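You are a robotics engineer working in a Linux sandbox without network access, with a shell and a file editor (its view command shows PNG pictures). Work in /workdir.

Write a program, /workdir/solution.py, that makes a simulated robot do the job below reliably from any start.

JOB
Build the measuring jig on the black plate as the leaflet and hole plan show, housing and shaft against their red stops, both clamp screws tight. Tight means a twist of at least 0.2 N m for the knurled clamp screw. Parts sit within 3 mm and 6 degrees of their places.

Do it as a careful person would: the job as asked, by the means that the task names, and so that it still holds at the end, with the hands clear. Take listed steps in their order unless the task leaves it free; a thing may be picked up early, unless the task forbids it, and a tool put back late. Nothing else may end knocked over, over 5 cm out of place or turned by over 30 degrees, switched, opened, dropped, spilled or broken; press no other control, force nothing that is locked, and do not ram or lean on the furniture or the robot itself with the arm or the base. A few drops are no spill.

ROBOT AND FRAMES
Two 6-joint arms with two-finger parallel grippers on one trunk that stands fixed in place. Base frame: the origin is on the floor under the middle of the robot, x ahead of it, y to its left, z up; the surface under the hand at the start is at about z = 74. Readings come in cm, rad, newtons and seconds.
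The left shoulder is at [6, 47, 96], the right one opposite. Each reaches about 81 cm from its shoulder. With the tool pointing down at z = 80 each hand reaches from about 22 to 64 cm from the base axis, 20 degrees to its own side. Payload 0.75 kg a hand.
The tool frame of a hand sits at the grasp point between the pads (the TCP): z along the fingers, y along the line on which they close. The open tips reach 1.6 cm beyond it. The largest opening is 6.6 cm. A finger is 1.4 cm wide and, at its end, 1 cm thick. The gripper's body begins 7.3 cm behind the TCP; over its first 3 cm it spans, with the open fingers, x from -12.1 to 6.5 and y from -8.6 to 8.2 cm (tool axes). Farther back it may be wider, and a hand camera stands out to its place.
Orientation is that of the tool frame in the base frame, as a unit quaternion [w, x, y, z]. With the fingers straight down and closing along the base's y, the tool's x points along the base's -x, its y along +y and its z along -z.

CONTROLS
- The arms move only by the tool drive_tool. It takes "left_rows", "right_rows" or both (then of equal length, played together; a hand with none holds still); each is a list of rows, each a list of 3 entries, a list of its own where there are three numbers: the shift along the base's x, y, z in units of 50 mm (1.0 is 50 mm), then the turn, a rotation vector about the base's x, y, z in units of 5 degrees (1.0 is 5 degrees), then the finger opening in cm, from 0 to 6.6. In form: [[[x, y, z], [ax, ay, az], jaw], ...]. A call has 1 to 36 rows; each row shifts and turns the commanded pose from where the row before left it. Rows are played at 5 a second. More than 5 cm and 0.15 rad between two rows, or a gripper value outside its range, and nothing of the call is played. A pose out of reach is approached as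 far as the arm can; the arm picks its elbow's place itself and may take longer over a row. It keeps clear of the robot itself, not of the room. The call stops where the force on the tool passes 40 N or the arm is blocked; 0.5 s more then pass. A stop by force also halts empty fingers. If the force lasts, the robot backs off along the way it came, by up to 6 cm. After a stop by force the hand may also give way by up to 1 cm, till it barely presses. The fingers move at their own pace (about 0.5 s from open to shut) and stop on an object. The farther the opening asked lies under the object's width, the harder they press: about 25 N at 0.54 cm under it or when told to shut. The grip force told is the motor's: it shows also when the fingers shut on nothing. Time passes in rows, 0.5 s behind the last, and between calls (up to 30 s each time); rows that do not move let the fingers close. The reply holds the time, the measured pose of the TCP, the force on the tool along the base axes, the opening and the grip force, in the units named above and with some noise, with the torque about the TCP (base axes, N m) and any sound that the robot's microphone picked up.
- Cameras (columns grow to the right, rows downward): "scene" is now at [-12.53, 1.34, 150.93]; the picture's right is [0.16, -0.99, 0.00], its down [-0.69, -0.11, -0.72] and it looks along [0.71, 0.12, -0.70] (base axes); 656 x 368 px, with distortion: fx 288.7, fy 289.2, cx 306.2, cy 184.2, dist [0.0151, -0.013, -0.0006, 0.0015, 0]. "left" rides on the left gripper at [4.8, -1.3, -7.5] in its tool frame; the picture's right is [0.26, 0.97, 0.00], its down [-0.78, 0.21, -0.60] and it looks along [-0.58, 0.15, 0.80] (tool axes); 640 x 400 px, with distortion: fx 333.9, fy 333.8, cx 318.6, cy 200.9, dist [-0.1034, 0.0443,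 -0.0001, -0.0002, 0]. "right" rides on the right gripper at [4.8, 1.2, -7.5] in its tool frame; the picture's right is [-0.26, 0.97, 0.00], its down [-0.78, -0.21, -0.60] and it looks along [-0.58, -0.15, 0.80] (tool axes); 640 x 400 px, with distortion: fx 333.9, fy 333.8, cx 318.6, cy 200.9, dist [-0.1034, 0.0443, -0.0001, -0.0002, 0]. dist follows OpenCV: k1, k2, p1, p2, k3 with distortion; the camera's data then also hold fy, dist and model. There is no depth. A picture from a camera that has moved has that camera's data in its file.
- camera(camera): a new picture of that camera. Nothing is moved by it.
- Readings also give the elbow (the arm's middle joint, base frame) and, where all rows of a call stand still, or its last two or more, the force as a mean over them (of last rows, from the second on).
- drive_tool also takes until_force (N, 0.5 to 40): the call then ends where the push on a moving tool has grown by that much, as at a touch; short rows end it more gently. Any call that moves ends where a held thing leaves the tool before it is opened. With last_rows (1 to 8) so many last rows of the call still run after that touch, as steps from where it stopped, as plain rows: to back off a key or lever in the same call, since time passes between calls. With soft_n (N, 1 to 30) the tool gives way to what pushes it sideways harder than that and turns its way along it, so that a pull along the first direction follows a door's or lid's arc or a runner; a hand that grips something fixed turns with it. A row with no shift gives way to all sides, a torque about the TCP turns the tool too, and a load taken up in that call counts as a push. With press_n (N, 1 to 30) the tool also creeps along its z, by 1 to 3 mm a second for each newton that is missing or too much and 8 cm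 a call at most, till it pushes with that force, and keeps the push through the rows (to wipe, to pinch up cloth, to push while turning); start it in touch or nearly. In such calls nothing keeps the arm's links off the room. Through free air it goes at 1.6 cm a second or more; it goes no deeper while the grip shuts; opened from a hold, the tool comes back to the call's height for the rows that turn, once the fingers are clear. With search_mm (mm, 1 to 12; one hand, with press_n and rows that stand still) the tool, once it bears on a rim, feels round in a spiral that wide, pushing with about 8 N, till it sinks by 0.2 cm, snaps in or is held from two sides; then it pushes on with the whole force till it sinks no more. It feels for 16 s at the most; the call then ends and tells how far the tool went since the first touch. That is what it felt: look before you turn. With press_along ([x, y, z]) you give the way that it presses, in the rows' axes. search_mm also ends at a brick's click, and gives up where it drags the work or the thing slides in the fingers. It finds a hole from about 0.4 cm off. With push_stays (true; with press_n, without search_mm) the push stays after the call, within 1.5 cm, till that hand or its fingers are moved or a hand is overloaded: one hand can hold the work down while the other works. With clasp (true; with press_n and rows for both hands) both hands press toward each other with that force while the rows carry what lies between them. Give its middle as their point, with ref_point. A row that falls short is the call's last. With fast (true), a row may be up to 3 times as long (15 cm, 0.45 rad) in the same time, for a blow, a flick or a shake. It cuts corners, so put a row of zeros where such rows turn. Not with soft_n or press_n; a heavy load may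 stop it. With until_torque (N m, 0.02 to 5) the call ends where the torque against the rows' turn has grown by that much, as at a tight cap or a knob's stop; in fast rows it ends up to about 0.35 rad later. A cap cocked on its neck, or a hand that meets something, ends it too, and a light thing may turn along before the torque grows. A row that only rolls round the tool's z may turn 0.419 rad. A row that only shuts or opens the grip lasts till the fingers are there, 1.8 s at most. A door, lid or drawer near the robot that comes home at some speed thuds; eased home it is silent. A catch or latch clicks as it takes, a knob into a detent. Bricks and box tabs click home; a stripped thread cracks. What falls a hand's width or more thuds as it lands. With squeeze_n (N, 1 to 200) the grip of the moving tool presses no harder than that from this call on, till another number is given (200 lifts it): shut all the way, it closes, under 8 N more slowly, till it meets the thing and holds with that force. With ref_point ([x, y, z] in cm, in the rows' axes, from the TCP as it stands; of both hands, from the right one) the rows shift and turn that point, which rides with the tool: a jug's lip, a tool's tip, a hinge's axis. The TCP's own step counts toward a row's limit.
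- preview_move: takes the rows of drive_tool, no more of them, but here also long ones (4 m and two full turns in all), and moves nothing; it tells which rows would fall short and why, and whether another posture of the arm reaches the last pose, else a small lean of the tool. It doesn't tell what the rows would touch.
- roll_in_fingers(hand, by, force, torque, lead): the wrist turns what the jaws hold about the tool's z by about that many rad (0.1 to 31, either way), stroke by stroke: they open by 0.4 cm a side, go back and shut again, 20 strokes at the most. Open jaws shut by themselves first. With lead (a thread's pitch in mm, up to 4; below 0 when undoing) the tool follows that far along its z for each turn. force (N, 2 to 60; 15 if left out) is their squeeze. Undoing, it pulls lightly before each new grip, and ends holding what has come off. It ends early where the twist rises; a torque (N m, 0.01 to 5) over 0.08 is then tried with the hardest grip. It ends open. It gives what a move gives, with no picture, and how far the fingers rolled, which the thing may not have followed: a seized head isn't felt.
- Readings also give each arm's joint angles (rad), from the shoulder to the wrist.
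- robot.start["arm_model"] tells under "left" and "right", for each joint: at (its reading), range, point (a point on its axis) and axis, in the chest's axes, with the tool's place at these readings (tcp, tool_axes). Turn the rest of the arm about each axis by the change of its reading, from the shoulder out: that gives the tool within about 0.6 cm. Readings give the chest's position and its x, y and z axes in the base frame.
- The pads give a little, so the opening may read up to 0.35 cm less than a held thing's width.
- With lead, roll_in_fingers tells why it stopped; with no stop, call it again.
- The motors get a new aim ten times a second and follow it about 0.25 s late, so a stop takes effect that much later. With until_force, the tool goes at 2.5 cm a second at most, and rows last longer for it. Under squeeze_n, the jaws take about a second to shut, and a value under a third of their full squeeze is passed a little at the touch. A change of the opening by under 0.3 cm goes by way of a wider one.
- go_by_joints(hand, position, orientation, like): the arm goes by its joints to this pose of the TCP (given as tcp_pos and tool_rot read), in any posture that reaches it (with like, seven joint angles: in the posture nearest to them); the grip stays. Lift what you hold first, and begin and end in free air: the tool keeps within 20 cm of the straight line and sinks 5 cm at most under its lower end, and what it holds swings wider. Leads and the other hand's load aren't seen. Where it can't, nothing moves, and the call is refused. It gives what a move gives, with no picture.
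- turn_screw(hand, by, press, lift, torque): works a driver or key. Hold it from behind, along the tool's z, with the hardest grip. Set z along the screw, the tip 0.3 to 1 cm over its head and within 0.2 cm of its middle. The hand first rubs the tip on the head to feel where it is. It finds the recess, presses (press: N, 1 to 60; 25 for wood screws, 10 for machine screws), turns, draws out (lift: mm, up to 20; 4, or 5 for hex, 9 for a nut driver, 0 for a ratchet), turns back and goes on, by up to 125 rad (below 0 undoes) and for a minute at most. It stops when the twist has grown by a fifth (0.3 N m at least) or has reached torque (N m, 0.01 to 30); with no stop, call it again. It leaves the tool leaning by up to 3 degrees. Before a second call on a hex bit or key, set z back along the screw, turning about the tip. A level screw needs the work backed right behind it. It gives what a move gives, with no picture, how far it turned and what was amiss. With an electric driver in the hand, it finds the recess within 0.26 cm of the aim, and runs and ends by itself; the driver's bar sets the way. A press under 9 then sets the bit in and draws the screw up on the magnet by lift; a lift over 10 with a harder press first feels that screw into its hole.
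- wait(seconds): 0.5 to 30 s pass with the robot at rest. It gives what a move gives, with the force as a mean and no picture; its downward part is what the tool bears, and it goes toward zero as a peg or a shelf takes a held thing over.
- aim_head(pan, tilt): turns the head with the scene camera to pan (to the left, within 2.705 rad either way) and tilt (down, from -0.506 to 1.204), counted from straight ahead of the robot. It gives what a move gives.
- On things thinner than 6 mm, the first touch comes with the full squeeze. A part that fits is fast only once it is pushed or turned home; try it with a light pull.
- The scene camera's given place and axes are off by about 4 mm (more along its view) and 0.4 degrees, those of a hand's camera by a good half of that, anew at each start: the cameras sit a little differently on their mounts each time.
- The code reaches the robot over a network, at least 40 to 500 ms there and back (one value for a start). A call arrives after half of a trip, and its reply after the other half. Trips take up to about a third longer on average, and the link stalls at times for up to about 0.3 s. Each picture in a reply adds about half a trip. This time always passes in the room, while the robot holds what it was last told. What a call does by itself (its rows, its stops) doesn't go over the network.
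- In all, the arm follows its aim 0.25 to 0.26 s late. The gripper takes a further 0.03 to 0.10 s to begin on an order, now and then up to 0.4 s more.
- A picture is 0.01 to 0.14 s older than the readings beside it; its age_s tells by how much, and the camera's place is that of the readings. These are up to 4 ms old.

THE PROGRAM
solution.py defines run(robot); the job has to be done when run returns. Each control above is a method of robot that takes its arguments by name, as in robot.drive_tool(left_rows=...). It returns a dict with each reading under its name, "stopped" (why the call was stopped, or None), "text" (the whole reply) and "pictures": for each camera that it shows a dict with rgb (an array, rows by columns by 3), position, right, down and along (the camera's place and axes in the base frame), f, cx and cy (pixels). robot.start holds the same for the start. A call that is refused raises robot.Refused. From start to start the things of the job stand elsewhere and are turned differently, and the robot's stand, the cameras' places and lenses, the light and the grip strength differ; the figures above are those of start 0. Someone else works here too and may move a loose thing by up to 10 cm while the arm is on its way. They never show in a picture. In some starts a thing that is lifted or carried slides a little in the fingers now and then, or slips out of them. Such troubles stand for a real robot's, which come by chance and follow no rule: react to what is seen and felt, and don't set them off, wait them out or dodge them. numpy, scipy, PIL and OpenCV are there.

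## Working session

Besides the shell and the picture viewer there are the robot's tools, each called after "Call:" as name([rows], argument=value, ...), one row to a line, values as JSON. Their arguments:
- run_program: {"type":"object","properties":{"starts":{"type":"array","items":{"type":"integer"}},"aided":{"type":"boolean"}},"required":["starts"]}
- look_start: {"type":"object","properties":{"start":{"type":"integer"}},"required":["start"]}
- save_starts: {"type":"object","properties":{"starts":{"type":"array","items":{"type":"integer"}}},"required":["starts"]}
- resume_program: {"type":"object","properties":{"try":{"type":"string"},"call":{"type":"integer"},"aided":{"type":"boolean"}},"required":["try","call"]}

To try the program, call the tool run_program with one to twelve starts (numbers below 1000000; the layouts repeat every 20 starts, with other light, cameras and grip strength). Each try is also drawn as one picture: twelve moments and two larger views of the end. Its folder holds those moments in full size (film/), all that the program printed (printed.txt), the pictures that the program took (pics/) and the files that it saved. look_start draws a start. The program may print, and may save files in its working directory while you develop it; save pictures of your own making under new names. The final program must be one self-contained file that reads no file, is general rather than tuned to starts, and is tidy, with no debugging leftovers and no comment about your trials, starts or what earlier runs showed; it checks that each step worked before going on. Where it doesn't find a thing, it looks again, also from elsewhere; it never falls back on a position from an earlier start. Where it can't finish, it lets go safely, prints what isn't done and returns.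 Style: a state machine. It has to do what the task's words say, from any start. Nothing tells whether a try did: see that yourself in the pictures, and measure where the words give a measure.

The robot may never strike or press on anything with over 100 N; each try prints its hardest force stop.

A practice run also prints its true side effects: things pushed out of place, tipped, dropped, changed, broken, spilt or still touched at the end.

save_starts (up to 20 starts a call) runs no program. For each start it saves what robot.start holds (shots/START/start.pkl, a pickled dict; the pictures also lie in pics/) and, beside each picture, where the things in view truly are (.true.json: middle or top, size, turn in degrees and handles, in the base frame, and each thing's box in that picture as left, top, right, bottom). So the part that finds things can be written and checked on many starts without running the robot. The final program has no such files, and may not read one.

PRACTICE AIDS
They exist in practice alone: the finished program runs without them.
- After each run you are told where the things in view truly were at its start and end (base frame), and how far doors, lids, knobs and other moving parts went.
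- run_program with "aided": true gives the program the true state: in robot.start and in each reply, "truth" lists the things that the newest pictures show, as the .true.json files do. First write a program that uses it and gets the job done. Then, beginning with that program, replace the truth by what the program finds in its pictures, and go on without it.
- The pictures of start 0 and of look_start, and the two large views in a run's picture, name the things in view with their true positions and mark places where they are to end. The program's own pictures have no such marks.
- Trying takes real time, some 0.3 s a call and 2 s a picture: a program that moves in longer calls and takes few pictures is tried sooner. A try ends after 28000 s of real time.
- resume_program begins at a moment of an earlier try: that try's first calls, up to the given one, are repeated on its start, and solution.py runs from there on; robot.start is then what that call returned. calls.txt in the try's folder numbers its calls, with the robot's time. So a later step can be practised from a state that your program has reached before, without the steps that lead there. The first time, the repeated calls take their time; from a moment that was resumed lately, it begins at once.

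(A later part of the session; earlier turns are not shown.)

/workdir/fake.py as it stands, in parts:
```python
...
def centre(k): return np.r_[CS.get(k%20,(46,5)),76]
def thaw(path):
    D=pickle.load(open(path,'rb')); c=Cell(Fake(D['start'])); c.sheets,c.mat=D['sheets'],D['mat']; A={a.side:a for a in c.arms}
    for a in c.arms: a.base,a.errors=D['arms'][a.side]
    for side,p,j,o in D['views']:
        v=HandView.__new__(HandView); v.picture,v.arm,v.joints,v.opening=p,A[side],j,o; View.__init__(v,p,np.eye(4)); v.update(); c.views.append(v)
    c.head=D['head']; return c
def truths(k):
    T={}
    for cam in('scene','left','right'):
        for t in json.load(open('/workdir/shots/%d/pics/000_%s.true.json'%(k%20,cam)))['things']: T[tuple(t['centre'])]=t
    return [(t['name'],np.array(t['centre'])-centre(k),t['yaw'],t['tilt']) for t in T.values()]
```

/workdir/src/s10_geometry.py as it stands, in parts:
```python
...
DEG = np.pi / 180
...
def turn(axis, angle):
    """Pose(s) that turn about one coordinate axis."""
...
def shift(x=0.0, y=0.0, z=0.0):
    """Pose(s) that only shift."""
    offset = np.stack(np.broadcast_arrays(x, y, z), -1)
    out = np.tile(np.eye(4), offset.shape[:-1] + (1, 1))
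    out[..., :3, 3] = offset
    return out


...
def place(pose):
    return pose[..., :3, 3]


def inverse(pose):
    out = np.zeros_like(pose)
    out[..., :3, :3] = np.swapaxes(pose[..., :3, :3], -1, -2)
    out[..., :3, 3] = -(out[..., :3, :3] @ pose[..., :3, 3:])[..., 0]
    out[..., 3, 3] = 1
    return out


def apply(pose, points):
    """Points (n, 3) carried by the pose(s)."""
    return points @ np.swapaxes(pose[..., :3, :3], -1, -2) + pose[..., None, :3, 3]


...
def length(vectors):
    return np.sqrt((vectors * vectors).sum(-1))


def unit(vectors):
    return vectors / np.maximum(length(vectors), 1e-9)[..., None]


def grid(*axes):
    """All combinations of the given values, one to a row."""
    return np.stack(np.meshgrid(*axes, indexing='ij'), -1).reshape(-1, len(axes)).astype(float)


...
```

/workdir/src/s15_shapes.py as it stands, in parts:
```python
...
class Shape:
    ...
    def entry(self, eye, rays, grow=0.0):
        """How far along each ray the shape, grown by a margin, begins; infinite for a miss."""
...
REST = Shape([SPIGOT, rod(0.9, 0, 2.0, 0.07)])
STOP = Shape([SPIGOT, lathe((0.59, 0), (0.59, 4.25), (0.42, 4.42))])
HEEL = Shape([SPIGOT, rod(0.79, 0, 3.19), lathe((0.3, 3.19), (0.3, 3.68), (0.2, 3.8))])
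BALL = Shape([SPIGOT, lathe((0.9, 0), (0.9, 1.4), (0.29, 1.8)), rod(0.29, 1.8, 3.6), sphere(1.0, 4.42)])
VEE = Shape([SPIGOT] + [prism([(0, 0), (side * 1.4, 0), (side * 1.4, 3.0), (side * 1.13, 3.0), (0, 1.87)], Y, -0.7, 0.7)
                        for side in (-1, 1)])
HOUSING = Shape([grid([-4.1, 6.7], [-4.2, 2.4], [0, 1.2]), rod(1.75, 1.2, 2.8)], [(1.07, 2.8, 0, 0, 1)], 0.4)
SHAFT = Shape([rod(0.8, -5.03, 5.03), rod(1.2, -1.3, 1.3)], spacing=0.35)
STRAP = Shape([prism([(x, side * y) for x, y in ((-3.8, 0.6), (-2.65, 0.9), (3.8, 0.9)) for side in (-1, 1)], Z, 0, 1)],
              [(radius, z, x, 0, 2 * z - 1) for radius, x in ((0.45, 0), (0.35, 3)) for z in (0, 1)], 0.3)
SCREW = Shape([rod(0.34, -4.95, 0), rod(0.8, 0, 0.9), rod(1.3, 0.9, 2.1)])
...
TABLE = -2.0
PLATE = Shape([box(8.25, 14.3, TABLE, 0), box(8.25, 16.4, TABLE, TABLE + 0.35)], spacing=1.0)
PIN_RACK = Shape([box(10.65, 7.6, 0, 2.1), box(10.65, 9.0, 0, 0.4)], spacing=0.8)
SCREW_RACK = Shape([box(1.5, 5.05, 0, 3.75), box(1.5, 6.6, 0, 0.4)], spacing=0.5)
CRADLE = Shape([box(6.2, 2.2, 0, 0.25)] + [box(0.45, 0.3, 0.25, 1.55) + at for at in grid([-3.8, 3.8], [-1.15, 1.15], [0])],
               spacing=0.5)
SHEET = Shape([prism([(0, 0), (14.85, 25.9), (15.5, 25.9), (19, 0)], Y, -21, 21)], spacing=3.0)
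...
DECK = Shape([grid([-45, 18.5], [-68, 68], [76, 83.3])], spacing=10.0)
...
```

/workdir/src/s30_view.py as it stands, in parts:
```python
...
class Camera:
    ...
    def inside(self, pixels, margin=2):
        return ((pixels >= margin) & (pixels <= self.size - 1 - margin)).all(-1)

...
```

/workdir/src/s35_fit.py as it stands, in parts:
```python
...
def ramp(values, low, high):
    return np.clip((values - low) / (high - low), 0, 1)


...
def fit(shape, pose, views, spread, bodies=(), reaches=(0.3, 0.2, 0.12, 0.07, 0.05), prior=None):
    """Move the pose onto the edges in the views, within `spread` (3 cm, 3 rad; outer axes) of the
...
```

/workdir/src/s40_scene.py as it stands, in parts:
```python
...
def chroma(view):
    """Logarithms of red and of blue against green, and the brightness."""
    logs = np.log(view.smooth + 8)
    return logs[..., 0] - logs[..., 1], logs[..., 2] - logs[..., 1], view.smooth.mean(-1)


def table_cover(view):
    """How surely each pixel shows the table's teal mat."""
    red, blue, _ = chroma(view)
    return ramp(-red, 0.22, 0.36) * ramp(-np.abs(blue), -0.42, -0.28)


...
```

View /workdir/v/a.png

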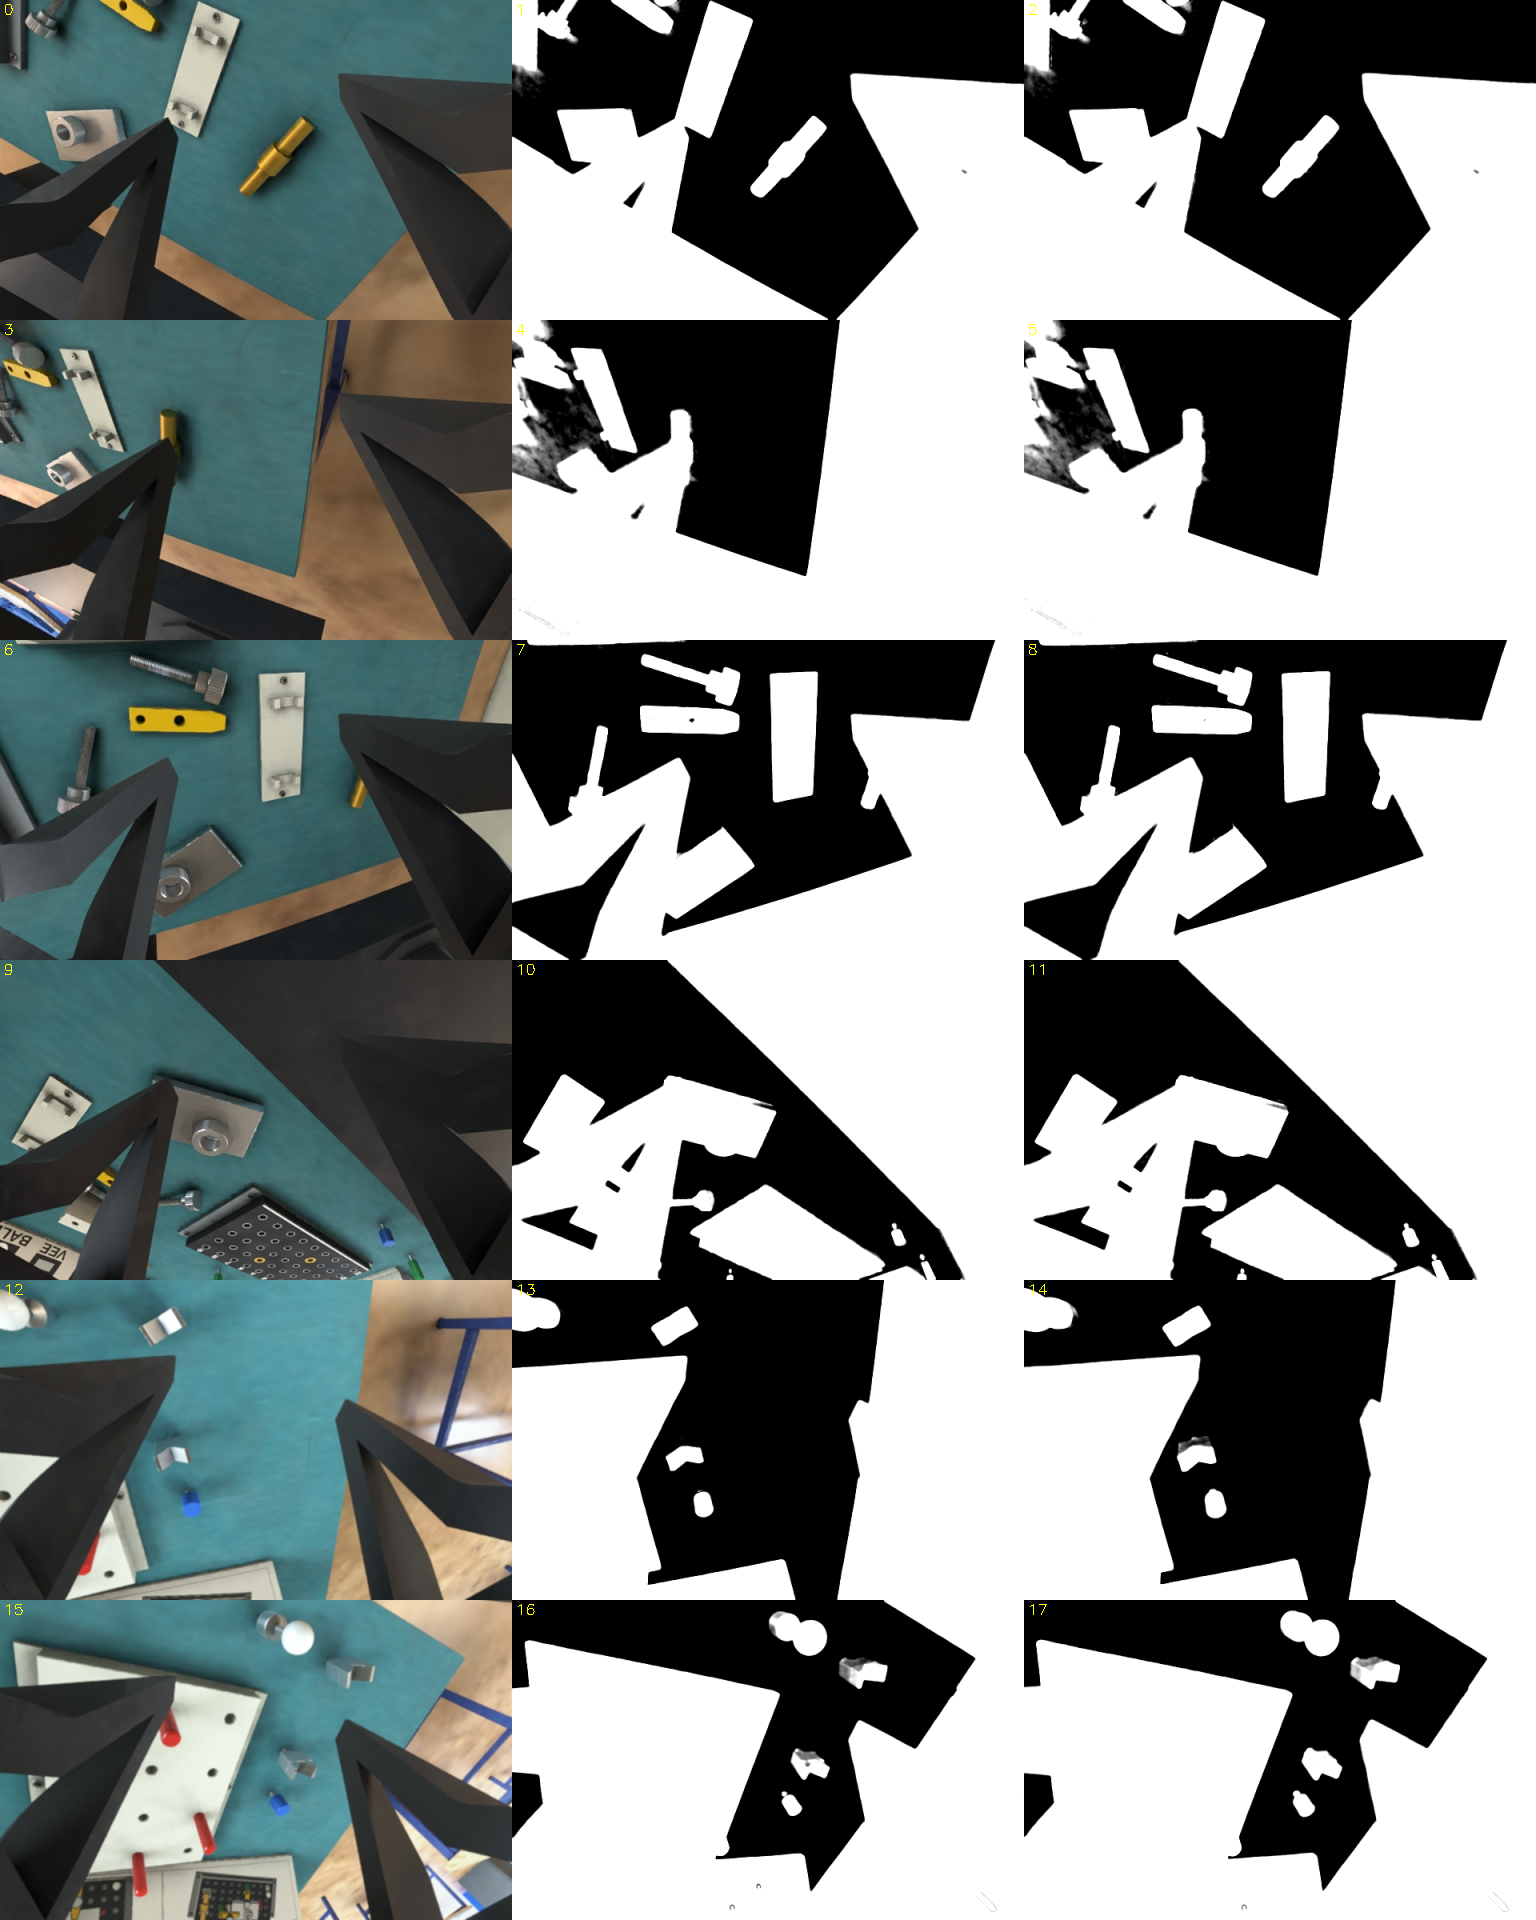

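```bash
cd /workdir && cat > src/s42_kinds.py <<'E'


# ---------------------------------------------------------------------------------------------
# The kinds of things
# ---------------------------------------------------------------------------------------------

UPRIGHT, ON_SIDE, ON_FACE, UPSIDE_DOWN = np.eye(4), turn(Y, 90 * DEG), turn(X, 90 * DEG), turn(Y, np.pi)
ROUND = turn(Z, np.arange(0, 360, 15) * DEG)


class Kind:
    """`lies` are the ways in which it comes to rest, `twins` the poses in which it looks the same."""

    def __init__(self, name, shape, colour, count, lies, twins, spigot=0.0):
        self.name, self.shape, self.colour, self.count = name, shape, colour, count
        self.lies, self.twins, self.spigot = lies, np.array(twins), spigot
        spacing = shape.radius / 16
        points = grid(*[np.arange(low + spacing / 2, high, spacing) for low, high in zip(shape.corners.min(0), shape.corners.max(0))])
        depth = -shape.distance(points)
        points = points[(depth > 0.05) & (depth < 0.2 + spacing)]
        self.filling = points[np.random.default_rng(0).permutation(len(points))[:140]]
        self.feet = shape.skin[::len(shape.skin) // 150 + 1]


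class Thing:
    """`goal` is the place on the plate that it has been put in, if any."""

    def __init__(self, kind, pose):
        self.kind, self.shape, self.pose, self.goal = kind, kind.shape, pose, None

    def middle(self):
        return apply(self.pose, self.shape.centre[None])[0]


HALF_TURNS = turn(Z, [0, np.pi])
PIN_RACKS = Kind('pin rack', PIN_RACK, 'grey', 1, [UPRIGHT], HALF_TURNS)
SCREW_RACKS = Kind('screw rack', SCREW_RACK, 'grey', 1, [UPRIGHT], HALF_TURNS)
CRADLES = Kind('cradle', CRADLE, 'grey', 1, [UPRIGHT], HALF_TURNS)
RESTS = Kind('rest post', REST, 'blue', 3, [UPRIGHT, ON_SIDE, UPSIDE_DOWN], ROUND, 1.2)
STOPS = Kind('stop pin', STOP, 'red', 4, [UPRIGHT, ON_SIDE], ROUND, 1.2)
HEELS = Kind('heel post', HEEL, 'green', 2, [UPRIGHT, ON_SIDE], ROUND, 1.2)
BALLS = Kind('reference ball', BALL, 'grey', 1, [UPRIGHT, ON_SIDE], ROUND, 1.2)
VEES = Kind('vee block', VEE, 'grey', 2, [UPRIGHT, ON_SIDE, ON_FACE, UPSIDE_DOWN], HALF_TURNS, 1.2)
SHAFTS = Kind('shaft', SHAFT, 'yellow', 1, [ON_SIDE], np.vstack([ROUND, UPSIDE_DOWN @ ROUND]))
HOUSINGS = Kind('housing', HOUSING, 'grey', 1, [UPRIGHT], [UPRIGHT])
STRAPS = Kind('strap', STRAP, 'yellow', 2, [UPRIGHT, ON_FACE], [UPRIGHT, shift(z=1) @ turn(X, np.pi)])
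SCREWS = Kind('clamp screw', SCREW, 'grey', 2, [turn(Y, 81 * DEG), UPSIDE_DOWN], ROUND, 3.7)
LOOKALIKES = [(PIN_RACKS,), (HOUSINGS, CRADLES, SCREW_RACKS), (STOPS,), (RESTS,), (HEELS,), (SHAFTS, STRAPS),
              (BALLS, SCREWS, VEES)]
E
cat > src/s45_find.py <<'E'


# ---------------------------------------------------------------------------------------------
# Finding things: colours in several views mark out space, shapes are laid into it, edges decide
# ---------------------------------------------------------------------------------------------

RANDOM = np.random.default_rng(1)


def colour_covers(view):
    """How surely each pixel shows the mat, and each of the things' colours."""
    red, blue, _ = chroma(view)
    mat = table_cover(view).astype(np.float32)

    def around(image):
        small = cv2.resize(image * mat, None, fx=0.25, fy=0.25, interpolation=cv2.INTER_AREA)
        return cv2.resize(cv2.GaussianBlur(small, (0, 0), 5), image.shape[::-1])

    weight = around(np.ones_like(mat)) + 1e-3
    mat *= ramp(-np.hypot(red - around(red) / weight, blue - around(blue) / weight), -0.2, -0.08)
    covers = {'mat': mat, 'blue': ramp(blue, 0.33, 0.5) * ramp(-red, 0.1, 0.3),
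              'red': ramp(red, 0.45, 0.7) * ramp(blue, -0.45, -0.3),
              'green': ramp(-red, 0.4, 0.6) * ramp(-blue, 0.22, 0.38),
              'yellow': ramp(red, -0.2, -0.05) * ramp(-red, -0.6, -0.4) * ramp(-blue, 0.3, 0.5)}
    covers['grey'] = np.maximum(1 - sum(covers.values()), 0)
    return covers


def depths(shape, pose, eye, rays, grow=0.0):
    """How far along each unit ray the posed shape begins."""
    eye, rays = apply(inverse(pose), eye[None])[0], rays @ pose[:3, :3]
    toward = shape.centre - eye
    near = toward @ toward - np.maximum(rays @ toward, 0) ** 2 < (shape.radius + 2 * grow) ** 2
    found = np.full(len(rays), np.inf)
    found[near] = shape.entry(eye, rays[near], grow)
    return found


def heights(bodies, spots):
    """Height of the topmost surface over each (x, y)."""
    eye = np.r_[spots.mean(0), 1e4]
    rays = unit(np.c_[spots, np.zeros(len(spots))] - eye)
    tops = [eye[Z] + rays[:, Z] * depths(shape, pose, eye, rays) for shape, pose in bodies]
    return np.max(tops + [np.full(len(spots), TABLE)], 0)


class Clues:
    """What a view shows beyond the known bodies, at half its resolution."""

    def __init__(self, view, mat, walls, grow=0.2):
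        self.view, self.eye, self.grow = view, place(view.pose), grow
        self.shape = view.grey[::2, ::2].shape
        self.rays = view.rays(2 * grid(*map(np.arange, self.shape))[:, ::-1])
        self.covers = {colour: cover[::2, ::2].ravel() for colour, cover in colour_covers(view).items()}
        landing = self.eye + self.rays * ((TABLE - self.eye[Z]) / np.minimum(self.rays[:, Z], -1e-3))[:, None]
        planes = ConvexHull(mat).equations
        self.depth = np.where((landing[:, :2] @ planes[:, :2].T + planes[:, 2]).max(1) < -0.5, np.inf, 0)
        for (shape, pose), margin in [(body, 0.12) for body in view.fingers] + [(body, 1.2) for body in walls]:
            open_ = np.nonzero(self.depth)[0]
            self.depth[open_[np.isfinite(depths(shape, pose, self.eye, self.rays[open_], margin))]] = 0

    def explain(self, shape, pose, colour):
        """Account for a body. On a large flat top, what differs from it in brightness still counts."""
        depth = depths(shape, pose, self.eye, self.rays, self.grow)
        front = np.nonzero(depth < self.depth)[0]
        self.depth[front] = depth[front]
        self.covers[colour][front] = self.covers['grey'][front] = 0
        if shape in (PLATE, PIN_RACK):
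            self.covers['yellow'][front] *= cv2.medianBlur(np.uint8(255 * self.covers['yellow'].reshape(self.shape)), 5).ravel()[front] / 255
            local = apply(inverse(pose), self.eye + self.rays[front] * depth[front, None])
            top = shape.corners[shape.corners[:, Z] == shape.corners[:, Z].max()].max(0)
            top = front[(local[:, Z] > top[Z]) & (np.abs(local[:, :2]) < top[:2] - 0.5).all(1)]
            if len(top) > 200:
                shade = np.log(cv2.medianBlur(np.uint8(self.view.grey), 9)[::2, ::2].ravel()[top] + 8.0)
                coloured = sum(self.covers[one][top] for one in ('blue', 'red', 'green', 'yellow'))
                self.covers['grey'][top] = ramp(np.abs(shade - np.median(shade)), 0.2, 0.45) * np.maximum(1 - coloured, 0)

    def weigh(self, points, colour):
        """For each point: how much this view has to say, and from -1 to 1 whether it shows the colour."""
        pixels, distance = self.view.pixels(points), length(points - self.eye)
        cells = np.clip((pixels / 2 + 0.5).astype(int), 0, np.array(self.shape[::-1]) - 1)
        cells = cells[:, 1] * self.shape[1] + cells[:, 0]
        weight = self.view.inside(pixels) * (distance < self.depth[cells] + 2 * self.grow) * np.minimum(28 / distance, 1.2) ** 2
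        verdict = 1.3 * self.covers[colour] - 0.7 * self.covers['mat'] - 0.3
        if colour != 'grey':
            verdict += 0.55 * self.covers['grey']
        return weight, verdict[cells]


def evidence(clues, points, colour):
    weights, verdicts = np.moveaxis([one.weigh(points, colour) for one in clues], 1, 0)
    return (weights * verdicts).sum(0) / (weights.sum(0) + 0.3)


class Lookup:
    """A function of space, worked out once on a lattice."""

    def __init__(self, function, low, high, step):
        axes = [np.arange(a, b + step, step) for a, b in zip(low, high)]
        self.low, self.step, self.size = np.array(low), step, np.array([len(axis) for axis in axes])
        self.points = grid(*axes)
        self.values = function(self.points).reshape(self.size)

    def __call__(self, points):
        cells = np.clip(((points[..., :len(self.low)] - self.low) / self.step + 0.5).astype(int), 0, self.size - 1)
        return self.values[tuple(np.moveaxis(cells, -1, 0))]


def lay_into(kind, seed, field, ground):
    """For each way in which the kind can lie: (score, pose) where it best fills the field."""
    shape, found = kind.shape, []
    ways = [(lie, kind.feet) for lie in kind.lies]
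    if kind.spigot and ground(seed) > TABLE + 1.5:
        ways.append((UPRIGHT, kind.feet[kind.feet[:, Z] > kind.shape.corners[:, Z].min() + kind.spigot - 0.02]))
    for lie, feet in ways:
        steps = np.linspace(-0.6, 0.6, 9) * min(shape.radius, 6)
        spots = grid(steps, steps, [0] if abs(lie[Z, Z]) == 1 and len(kind.twins) > 2 else np.arange(0, 360, 15) * DEG)
        poses = shift(seed[X] + spots[:, 0], seed[Y] + spots[:, 1]) @ turn(Z, spots[:, 2]) @ lie
        lean = 0.0 if shape.radius > 5.3 or feet is not kind.feet else 0.2
        for spread in (1.0, 1.0, 0.6, 0.4, 0.2, 0.1):
            under = apply(poses, feet - shape.centre)
            poses[:, Z, 3] += (ground(under) - under[..., Z]).max(1)
            scores = field(apply(poses, kind.filling - shape.centre)).mean(1) - 0.15 * length(poses[:, Z, :3] - lie[Z, :3])
            order = np.argsort(-scores)[:8]
            best = (scores[order[0]], poses[order[0]] @ shift(*-shape.centre))
            poses = np.repeat(poses[order], 30, 0)
            moves = RANDOM.normal(size=(len(poses), 5)) * spread * [0.1 * shape.radius, 0.1 * shape.radius, lean, lean, 0.2]
            moves[::30], moves[::2, 2:4] = 0, 0
            poses[:, :2, 3] += moves[:, :2]
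            poses[:, :3, :3] = Rotation.from_rotvec(moves[:, 2:]).as_matrix() @ poses[:, :3, :3]
        found.append(best)
    return found


def recognise(kinds, seed, clues, bodies):
    """The likeliest (merit, thing) of these kinds around the seed."""
    reach = max(kind.shape.radius + 0.6 * min(kind.shape.radius, 6) for kind in kinds) + 0.5
    step = max(0.17, reach / 36)
    ground = Lookup(lambda spots: heights(bodies, spots), seed[:2] - reach, seed[:2] + reach, step)
    probes = np.c_[seed[:2] + min(reach / 3, 3) * grid([-1, 0, 1], [-1, 0, 1]), np.full(9, ground(seed) + 1.2)]
    says = np.array([one.weigh(probes, 'grey')[0].sum() for one in clues])
    clues = [clues[k] for k in np.argsort(-says)[:6] if says[k] > 0.5]
    if not clues:
        return 0.0, None
    field = Lookup(lambda points: evidence(clues, points, kinds[0].colour),
                   np.r_[seed[:2] - reach, TABLE], np.r_[seed[:2] + reach, ground(seed) + 7], step)
    guesses = sorted([(score, pose, kind) for kind in kinds for score, pose in lay_into(kind, seed, field, ground)],
                     key=lambda guess: -guess[0])
    best = (0.0, None)
    for score, pose, kind in guesses[:4]:
        if score > max(0.15, guesses[0][0] - 0.25):
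            lean = 0.004 if kind.shape.radius > 5.3 else 0.08
            pose, support, extent = fit(kind.shape, pose, [one.view for one in clues[:4]], (0.4, 0.4, 0.15, lean, lean, 0.2),
                                        bodies, (0.45, 0.3, 0.2, 0.12, 0.08))
            merit = support * extent / (extent + 3) + 0.25 * score
            DEBUG and print('      ', kind.name, seed, '%.2f %.2f %.0f' % (score, support, extent), place(pose), pose[2, :3])
            best = max(best, (merit, Thing(kind, pose)), key=lambda choice: choice[0])
    return best


def find_things(clues, known, centre, reach):
    """The things within reach of the centre that the clues show and that are not known yet."""
    things = list(known)
    for one in clues:
        one.explain(PLATE, UPRIGHT, 'grey')
        for thing in things:
            one.explain(thing.shape, thing.pose, thing.kind.colour)
    for group in LOOKALIKES:
        def missing():
            return [kind for kind in group if sum(thing.kind is kind for thing in things) < kind.count]

        if not missing():
            continue
        bodies = [(PLATE, UPRIGHT)] + [(thing.shape, thing.pose) for thing in things]
        ground = Lookup(lambda spots: heights(bodies, spots), centre - reach, centre + reach, 0.6)
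        blur = 0.3 * group[0].shape.radius / ground.step
        strength = np.max([evidence(clues, np.c_[ground.points, ground.values.ravel() + lift], group[0].colour)
                           for lift in (0.6, 1.9)], 0).reshape(ground.size)
        strength = cv2.GaussianBlur(ramp(strength, 0.25, 0.7), (0, 0), blur)
        peaks = np.nonzero(((strength == cv2.dilate(strength, np.ones((5, 5)))) & (strength > 0.12)).ravel())[0]
        for seed in ground.points[peaks[np.argsort(-strength.ravel()[peaks])][:12]]:
            fresh = things[len(known):]
            if missing() and all(thing.shape.distance(apply(inverse(thing.pose), np.r_[seed, thing.middle()[Z]][None]))[0] > 0.3
                                 for thing in fresh if thing.kind in group):
                merit, thing = recognise(missing(), seed, clues, bodies)
                if merit > 0.68:
                    things.append(thing)
                    bodies.append((thing.shape, thing.pose))
                    for one in clues:
                        one.explain(thing.shape, thing.pose, thing.kind.colour)
    return things[len(known):]
DEBUG = False
E
cat > t.py <<'E'
from fake import *
import dv
dv.DEBUG=len(sys.argv)>2
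k=int(sys.argv[1])
c=thaw('runs/012_start%d/cell.pkl'%k)
t=time.process_time()
walls=[(SHEET,p) for p in c.sheets]+[(DECK,c.arms[0].base)]
cl=[Clues(v,c.mat,walls) for v in c.views]
print('clues',time.process_time()-t)
T=find_things(cl,[],np.array([0,0.]),np.array([35,62.]))
print('all',time.process_time()-t)
tr=truths(k)
for th in T:
    n,p,y,tl=min(tr,key=lambda t:length(t[1]-th.middle()))
    print(th.kind.name,th.middle(),'tilt %.0f'%(np.arccos(th.pose[2,2])/DEG), (n,th.middle()-p,tl) if length(p-th.middle())<2 else '')
print(len(T))
pickle.dump([(th.kind.name,th.pose) for th in T],open('things%d.pkl'%k,'wb'))
E
python3 t.py 2 d
```

```text
clues 6.71650952
       pin rack [-0.2 29.8] 0.87 0.83 208 [ 0.03 29.96 -2.1 ] [-0.  0.  1.]
       cradle [-10.4 -24.2] 0.94 0.35 181 [-10.65 -25.59  -1.27] [0. 0. 1.]
       housing [-10.4 -24.2] 0.93 0.79 161 [-11.92 -23.85  -2.  ] [-0.  0.  1.]
       screw rack [-10.4 -24.2] 0.85 0.14 96 [-10.33 -23.46  -2.07] [-0.  0.  1.]
       cradle [ 11.8 -25.4] 0.91 0.24 164 [ 11.62 -27.81  -1.73] [-0. -0.  1.]
       screw rack [ 11.8 -25.4] 0.91 0.81 97 [ 11.53 -26.57  -1.91] [-0.  0.  1.]
       cradle [  1.6 -39.2] 0.93 0.78 181 [  1.02 -39.07  -1.88] [0. 0. 1.]
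       stop pin [-8.6 29.8] 0.74 0.86 22 [-8.41 30.05  0.06] [0.01 0.01 1.  ]
       stop pin [-8.6 29.8] 0.65 0.50 21 [-8.35 30.1   1.24] [0.3  0.24 0.92]
       stop pin [-3.2 24.4] 0.79 0.89 33 [-2.82 24.61  0.  ] [-0.01 -0.    1.  ]
       stop pin [-3.2 24.4] 0.73 0.65 33 [-2.72 24.66  1.02] [0.05 0.03 1.  ]
       stop pin [-3.2 24.4] 0.54 0.40 33 [-2.24 24.93  1.06] [-0.43  0.03  0.9 ]
       stop pin [ 8.2 29.8] 0.80 0.85 41 [ 8.45 30.07  0.04] [0.   0.02 1.  ]
       stop pin [ 8.2 29.8] 0.77 0.61 47 [ 8.43 30.09  1.11] [0.01 0.03 1.  ]
       stop pin [ 2.8 35.2] 0.75 0.87 33 [ 2.81 35.44 -0.01] [0. 0. 1.]
       stop pin [ 2.8 35.2] 0.65 0.53 38 [ 2.8  35.43  1.11] [-0.   -0.01  1.  ]
       rest post [-2. 40.] 0.74 0.68 37 [-2.07 38.81 -0.76] [-0.99  0.   -0.12]
       rest post [-2. 40.] 0.71 0.37 43 [-2.05 39.8   0.11] [ 0.   -0.05 -1.  ]
       rest post [-2. 40.] 0.58 0.48 39 [-1.9  40.54 -1.3 ] [0.51 0.61 0.61]
       rest post [ 1.6 47.2] 0.85 0.88 50 [ 1.8  46.91 -0.81] [0.   0.01 1.  ]
       rest post [ 1.6 47.2] 0.64 0.30 53 [ 2.07 47.29  0.16] [ 0.32 -0.34 -0.88]
       rest post [ 1.6 47.2] 0.60 0.41 45 [ 1.63 46.57 -0.79] [-0.64  0.02  0.77]
       rest post [-16.4  10. ] 0.92 0.86 39 [-16.54   9.82  -0.8 ] [-0.01  0.01  1.  ]
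       rest post [-16.4  10. ] 0.76 0.73 43 [-16.54   9.81   1.05] [ 0.02  0.   -1.  ]
       heel post [-12.8  14.8] 0.84 0.84 43 [-12.76  14.8   -0.85] [0.   0.01 1.  ]
       heel post [ 7.  42.4] 0.78 0.76 40 [ 7.19 42.29 -0.93] [-0.01  0.02  1.  ]
       strap [-14.6 -11.6] 0.79 0.96 72 [-14.54 -11.76  -2.02] [0.   0.01 1.  ]
       strap [-14.6 -11.6] 0.69 0.56 71 [-14.76 -12.05  -1.37] [-0.01  0.98  0.2 ]
       strap [ -5.  -46.4] 0.89 0.52 99 [ -5.39 -45.39  -1.11] [-0.    1.    0.01]
       shaft [ -5.  -46.4] 0.88 0.77 104 [ -4.93 -46.12  -0.86] [-1.   -0.05 -0.  ]
       strap [ -5.  -46.4] 0.85 0.41 101 [ -3.74 -46.3   -1.56] [-0.01  0.18  0.98]
       strap [ 16.6 -42.2] 0.84 0.91 102 [ 16.48 -42.09  -2.07] [ 0.   -0.03  1.  ]
       strap [ 16.6 -42.2] 0.82 0.54 103 [ 15.54 -42.3   -1.12] [-0.    1.    0.08]
       vee block [11.8 17.8] 0.78 0.75 53 [10.67 19.15 -1.31] [-0.    1.    0.01]
       clamp screw [11.8 17.8] 0.64 0.41 42 [10.61 18.21 -1.02] [-0.98  0.01  0.19]
       vee block [11.8 17.8] 0.62 0.23 46 [11.33 18.98 -0.65] [-1.    0.    0.07]
       clamp screw [11.8 17.8] 0.58 0.16 72 [11.34 17.54  0.01] [ 0.02  0.   -1.  ]
       clamp screw [  1.6 -32.6] 0.87 0.75 68 [  1.97 -31.89  -0.84] [-0.99 -0.01  0.16]
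       vee block [  1.6 -32.6] 0.72 0.26 63 [  2.02 -31.47  -0.48] [-0.99  0.13  0.08]
       reference ball [  1.6 -32.6] 0.66 0.32 68 [  1.47 -33.71  -0.83] [-1.   -0.    0.01]
       vee block [  1.6 -32.6] 0.64 0.28 69 [  0.71 -33.21  -0.6 ] [-0.01  0.96 -0.27]
       clamp screw [ 14.8 -34.4] 0.75 0.65 84 [ 14.26 -34.09  -0.86] [-0.99  0.05  0.09]
       clamp screw [ 14.8 -34.4] 0.75 0.38 79 [ 15.43 -34.75   0.33] [ 0.15  0.25 -0.96]
       vee block [ 14.8 -34.4] 0.72 0.31 71 [ 13.58 -34.05  -0.39] [-0.95  0.23  0.19]
       vee block [ 14.8 -34.4] 0.70 0.37 63 [ 15.6  -33.34  -1.49] [0.03 0.85 0.53]
       vee block [-12.8  31. ] 0.62 0.74 51 [-13.67  30.72  -0.77] [ 0.01 -0.02  1.  ]
       vee block [-12.8  31. ] 0.52 0.27 47 [-13.05  30.48   1.23] [-0.1  -0.02 -0.99]
       vee block [-12.8  31. ] 0.46 0.34 48 [-13.23  30.     1.25] [-0.75 -0.21 -0.63]
       reference ball [-12.8  31. ] 0.38 0.31 40 [-13.35  29.99  -0.93] [-0.16 -0.64  0.76]
       reference ball [-6.2 44.8] 0.60 0.83 55 [-6.14 45.45 -0.83] [-0. -0.  1.]
all 33.740792245
pin rack [ 0.03 29.96 -1.05] tilt 0 
housing [-10.38 -24.19  -0.6 ] tilt 0 ('aluminium bearing housing', array([ 0.02, -0.09,  0.  ]), 0)
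screw rack [ 11.53 -26.57  -0.03] tilt 0 
cradle [  1.02 -39.07  -1.11] tilt 0 
stop pin [-8.42 30.03  1.67] tilt 1 ('red stop pin', array([-0.02,  0.03, -0.03]), 0)
stop pin [-2.8  24.62  1.61] tilt 1 ('red stop pin', array([-0.  ,  0.02, -0.09]), 0)
stop pin [ 8.43 30.04  1.65] tilt 1 ('red stop pin', array([ 0.03,  0.04, -0.05]), 0)
stop pin [ 2.81 35.44  1.6 ] tilt 0 ('red stop pin', array([ 0.01,  0.04, -0.1 ]), 0)
rest post [-2.07 39.2  -0.81] tilt 97 ('blue rest post', array([ 0.03,  0.  , -0.11]), 109)
rest post [ 1.8  46.91 -0.41] tilt 1 ('blue rest post', array([-0.  ,  0.01, -0.01]), 0)
rest post [-16.54   9.82  -0.4 ] tilt 1 ('blue rest post', array([-0.04,  0.02,  0.  ]), 0)
heel post [-12.76  14.78   0.45] tilt 1 ('green heel post', array([-0.06,  0.08, -0.05]), 0)
heel post [ 7.18 42.26  0.37] tilt 1 ('green heel post', array([-0.02,  0.06, -0.13]), 0)
strap [-14.54 -11.76  -1.52] tilt 1 ('yellow clamp strap', array([-0.04,  0.04, -0.02]), 0)
shaft [ -4.93 -46.12  -0.86] tilt 90 ('brass shaft', array([ 0.07, -0.12, -0.06]), 0)
strap [ 16.46 -42.1   -1.57] tilt 2 ('yellow clamp strap', array([ 0.06, -0.1 , -0.07]), 0)
vee block [10.94 18.29 -1.3 ] tilt 90 ('steel vee block', array([ 0.04, -0.01, -0.  ]), 90)
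clamp screw [  2.59 -30.63  -1.06] tilt 81 
clamp screw [ 12.92 -33.6   -0.99] tilt 85 
vee block [-13.66  30.74   0.12] tilt 1 ('steel vee block', array([-0.06,  0.04,  0.02]), 0)
reference ball [-6.14 45.45  1.28] tilt 0 ('white reference ball', array([ 0.06, -0.05, -0.02]), 0)
21
```

```bash
cd /workdir && (python3 t.py 6 > a6.txt & python3 t.py 16 > a16.txt; wait); python3 -m cProfile -s tottime t.py 17 > a17.txt; cut -c1-125 a6.txt a16.txt | grep -v "stop pin\|rack\|cradle"; head -52 a17.txt | cut -c1-125| grep -v "stop pin\|rack\|cradle"
```

```text
clues 7.401408214
all 46.742627286
housing [-12.48 -26.26  -0.55] tilt 0 ('aluminium bearing housing', array([0.12, 0.04, 0.05]), 0)
rest post [-14.34  10.99  -0.41] tilt 1 ('blue rest post', array([-0.04, -0.01, -0.01]), 0)
rest post [-11.84  18.76  -0.42] tilt 1 ('blue rest post', array([-0.04, -0.04, -0.02]), 0)
rest post [-11.4   41.54  -0.43] tilt 0 ('blue rest post', array([-0.1 ,  0.04, -0.03]), 0)
heel post [ 6.   12.01  1.32] tilt 1 ('green heel post', array([0.  , 0.01, 0.02]), 0)
heel post [15.95 33.51  0.48] tilt 1 ('green heel post', array([-0.05,  0.01, -0.02]), 0)
shaft [ -0.44 -36.27  -0.43] tilt 99 ('brass shaft', array([ 0.26, -0.07,  0.07]), 9)
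strap [13.92 -6.98 -1.62] tilt 2 ('yellow clamp strap', array([ 0.12,  0.02, -0.12]), 0)
strap [  7.09 -48.86  -1.48] tilt 3 ('yellow clamp strap', array([ 0.19, -0.16,  0.02]), 0)
clamp screw [  2.88 -24.54  -1.13] tilt 82 
clamp screw [ 16.18 -36.13  -1.09] tilt 80 
17
clues 5.963591538000001
all 31.183522196
housing [-12.31 -32.88  -0.66] tilt 0 ('aluminium bearing housing', array([-0.01,  0.02, -0.06]), 0)
rest post [17.35 31.93 -0.37] tilt 1 ('blue rest post', array([-0.05,  0.03,  0.03]), 0)
rest post [12.8   8.04 -0.41] tilt 0 ('blue rest post', array([-0.  ,  0.04, -0.01]), 0)
rest post [ 3.82 42.13 -0.37] tilt 1 ('blue rest post', array([ 0.02, -0.07,  0.03]), 0)
heel post [-11.22   7.02   0.54] tilt 3 ('green heel post', array([-0.02,  0.02,  0.04]), 0)
strap [ 19.12 -17.17  -1.54] tilt 0 ('yellow clamp strap', array([ 0.02,  0.03, -0.04]), 0)
strap [ -0.34 -23.55  -1.58] tilt 2 ('yellow clamp strap', array([-0.04,  0.05, -0.08]), 0)
shaft [  6.94 -48.6   -0.88] tilt 90 ('brass shaft', array([ 0.04, -0.  , -0.08]), 0)
clamp screw [  8.02 -32.11  -1.13] tilt 80 
clamp screw [17.55 -8.98 -1.08] tilt 83 
vee block [16.29 14.79  0.13] tilt 1 ('steel vee block', array([-0.01, -0.01,  0.03]), 0)
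reference ball [-12.55  43.96   1.31] tilt 0 ('white reference ball', array([-0.05, -0.04,  0.01]), 0)
19
clues 6.170348301999999
all 32.743084351
housing [-12.05 -27.51  -0.6 ] tilt 0 ('aluminium bearing housing', array([-0.05, -0.01, -0.  ]), 0)
rest post [18.38  3.25 -0.43] tilt 1 ('blue rest post', array([ 0.08,  0.05, -0.03]), 0)
rest post [ 1.35 44.85 -0.47] tilt 1 ('blue rest post', array([-0.05,  0.05, -0.07]), 0)
rest post [-15.72   5.06  -0.39] tilt 1 ('blue rest post', array([-0.02,  0.06,  0.01]), 0)
heel post [14.15 -2.52  0.5 ] tilt 1 ('green heel post', array([-0.05, -0.02,  0.  ]), 0)
heel post [-14.54  18.8    0.51] tilt 1 ('green heel post', array([-0.04,  0.  ,  0.01]), 0)
strap [ 22.24 -16.59  -1.54] tilt 1 ('yellow clamp strap', array([ 0.14,  0.01, -0.04]), 0)
shaft [ -2.97 -49.61  -0.85] tilt 90 ('brass shaft', array([-0.07, -0.01, -0.05]), 0)
strap [  4.04 -29.62  -1.51] tilt 4 ('yellow clamp strap', array([-0.06, -0.02, -0.01]), 0)
clamp screw [  1.19 -21.49  -0.99] tilt 82 
clamp screw [  7.51 -30.01  -1.07] tilt 81 
reference ball [-16.09  36.31   1.26] tilt 0 ('white reference ball', array([-0.09,  0.01, -0.04]), 0)
vee block [-4.83 43.9   0.06] tilt 1 ('steel vee block', array([-0.03, -0.  , -0.04]), 0)
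vee block [-14.99  44.52   0.08] tilt 0 ('steel vee block', array([-0.09,  0.02, -0.02]), 0)
21
         2126712 function calls (2110360 primitive calls) in 24.601 seconds

   Ordered by: internal time

   ncalls  tottime  percall  cumtime  percall filename:lineno(function)
    75088    4.112    0.000    4.112    0.000 {method 'reduce' of 'numpy.ufunc' objects}
     3496    3.515    0.001    4.476    0.001 s30_view.py:38(pixels)
    13641    1.696    0.000    1.752    0.000 s10_geometry.py:62(apply)
     3367    1.624    0.000    2.798    0.001 s15_shapes.py:71(entry)
      901    1.581    0.002    2.461    0.003 s45_find.py:104(__call__)
    19676    1.260    0.000    1.287    0.000 _methods.py:98(_clip)
      883    1.240    0.001    7.507    0.009 s45_find.py:78(weigh)
      885    0.773    0.001    2.955    0.003 s45_find.py:29(depths)
       22    0.484    0.022    3.122    0.142 s45_find.py:50(__init__)
     1218    0.410    0.000    1.607    0.001 s35_fit.py:11(hidden)
       68    0.402    0.006    0.402    0.006 {medianBlur}
    10052    0.359    0.000    0.359    0.000 {method 'astype' of 'numpy.ndarray' objects}
     1492    0.346    0.000    0.963    0.001 s30_view.py:47(inside)
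    25291    0.319    0.000    1.176    0.000 s10_geometry.py:79(length)
     1002    0.311    0.000    1.710    0.002 s35_fit.py:76(search)
       31    0.285    0.009    4.475    0.144 s45_find.py:109(lay_into)
     8172    0.219    0.000    0.289    0.000 _index_tricks_impl.py:344(__getitem__)
       52    0.204    0.004    5.205    0.100 s35_fit.py:98(fit)
    10426    0.199    0.000    0.339    0.000 s10_geometry.py:54(inverse)
       22    0.185    0.008    0.185    0.008 {undistortPoints}
     1002    0.152    0.000    0.152    0.000 {remap}
       22    0.150    0.007    0.883    0.040 s45_find.py:10(colour_covers)
    14049    0.142    0.000    0.142    0.000 {built-in method numpy.asarray}
```

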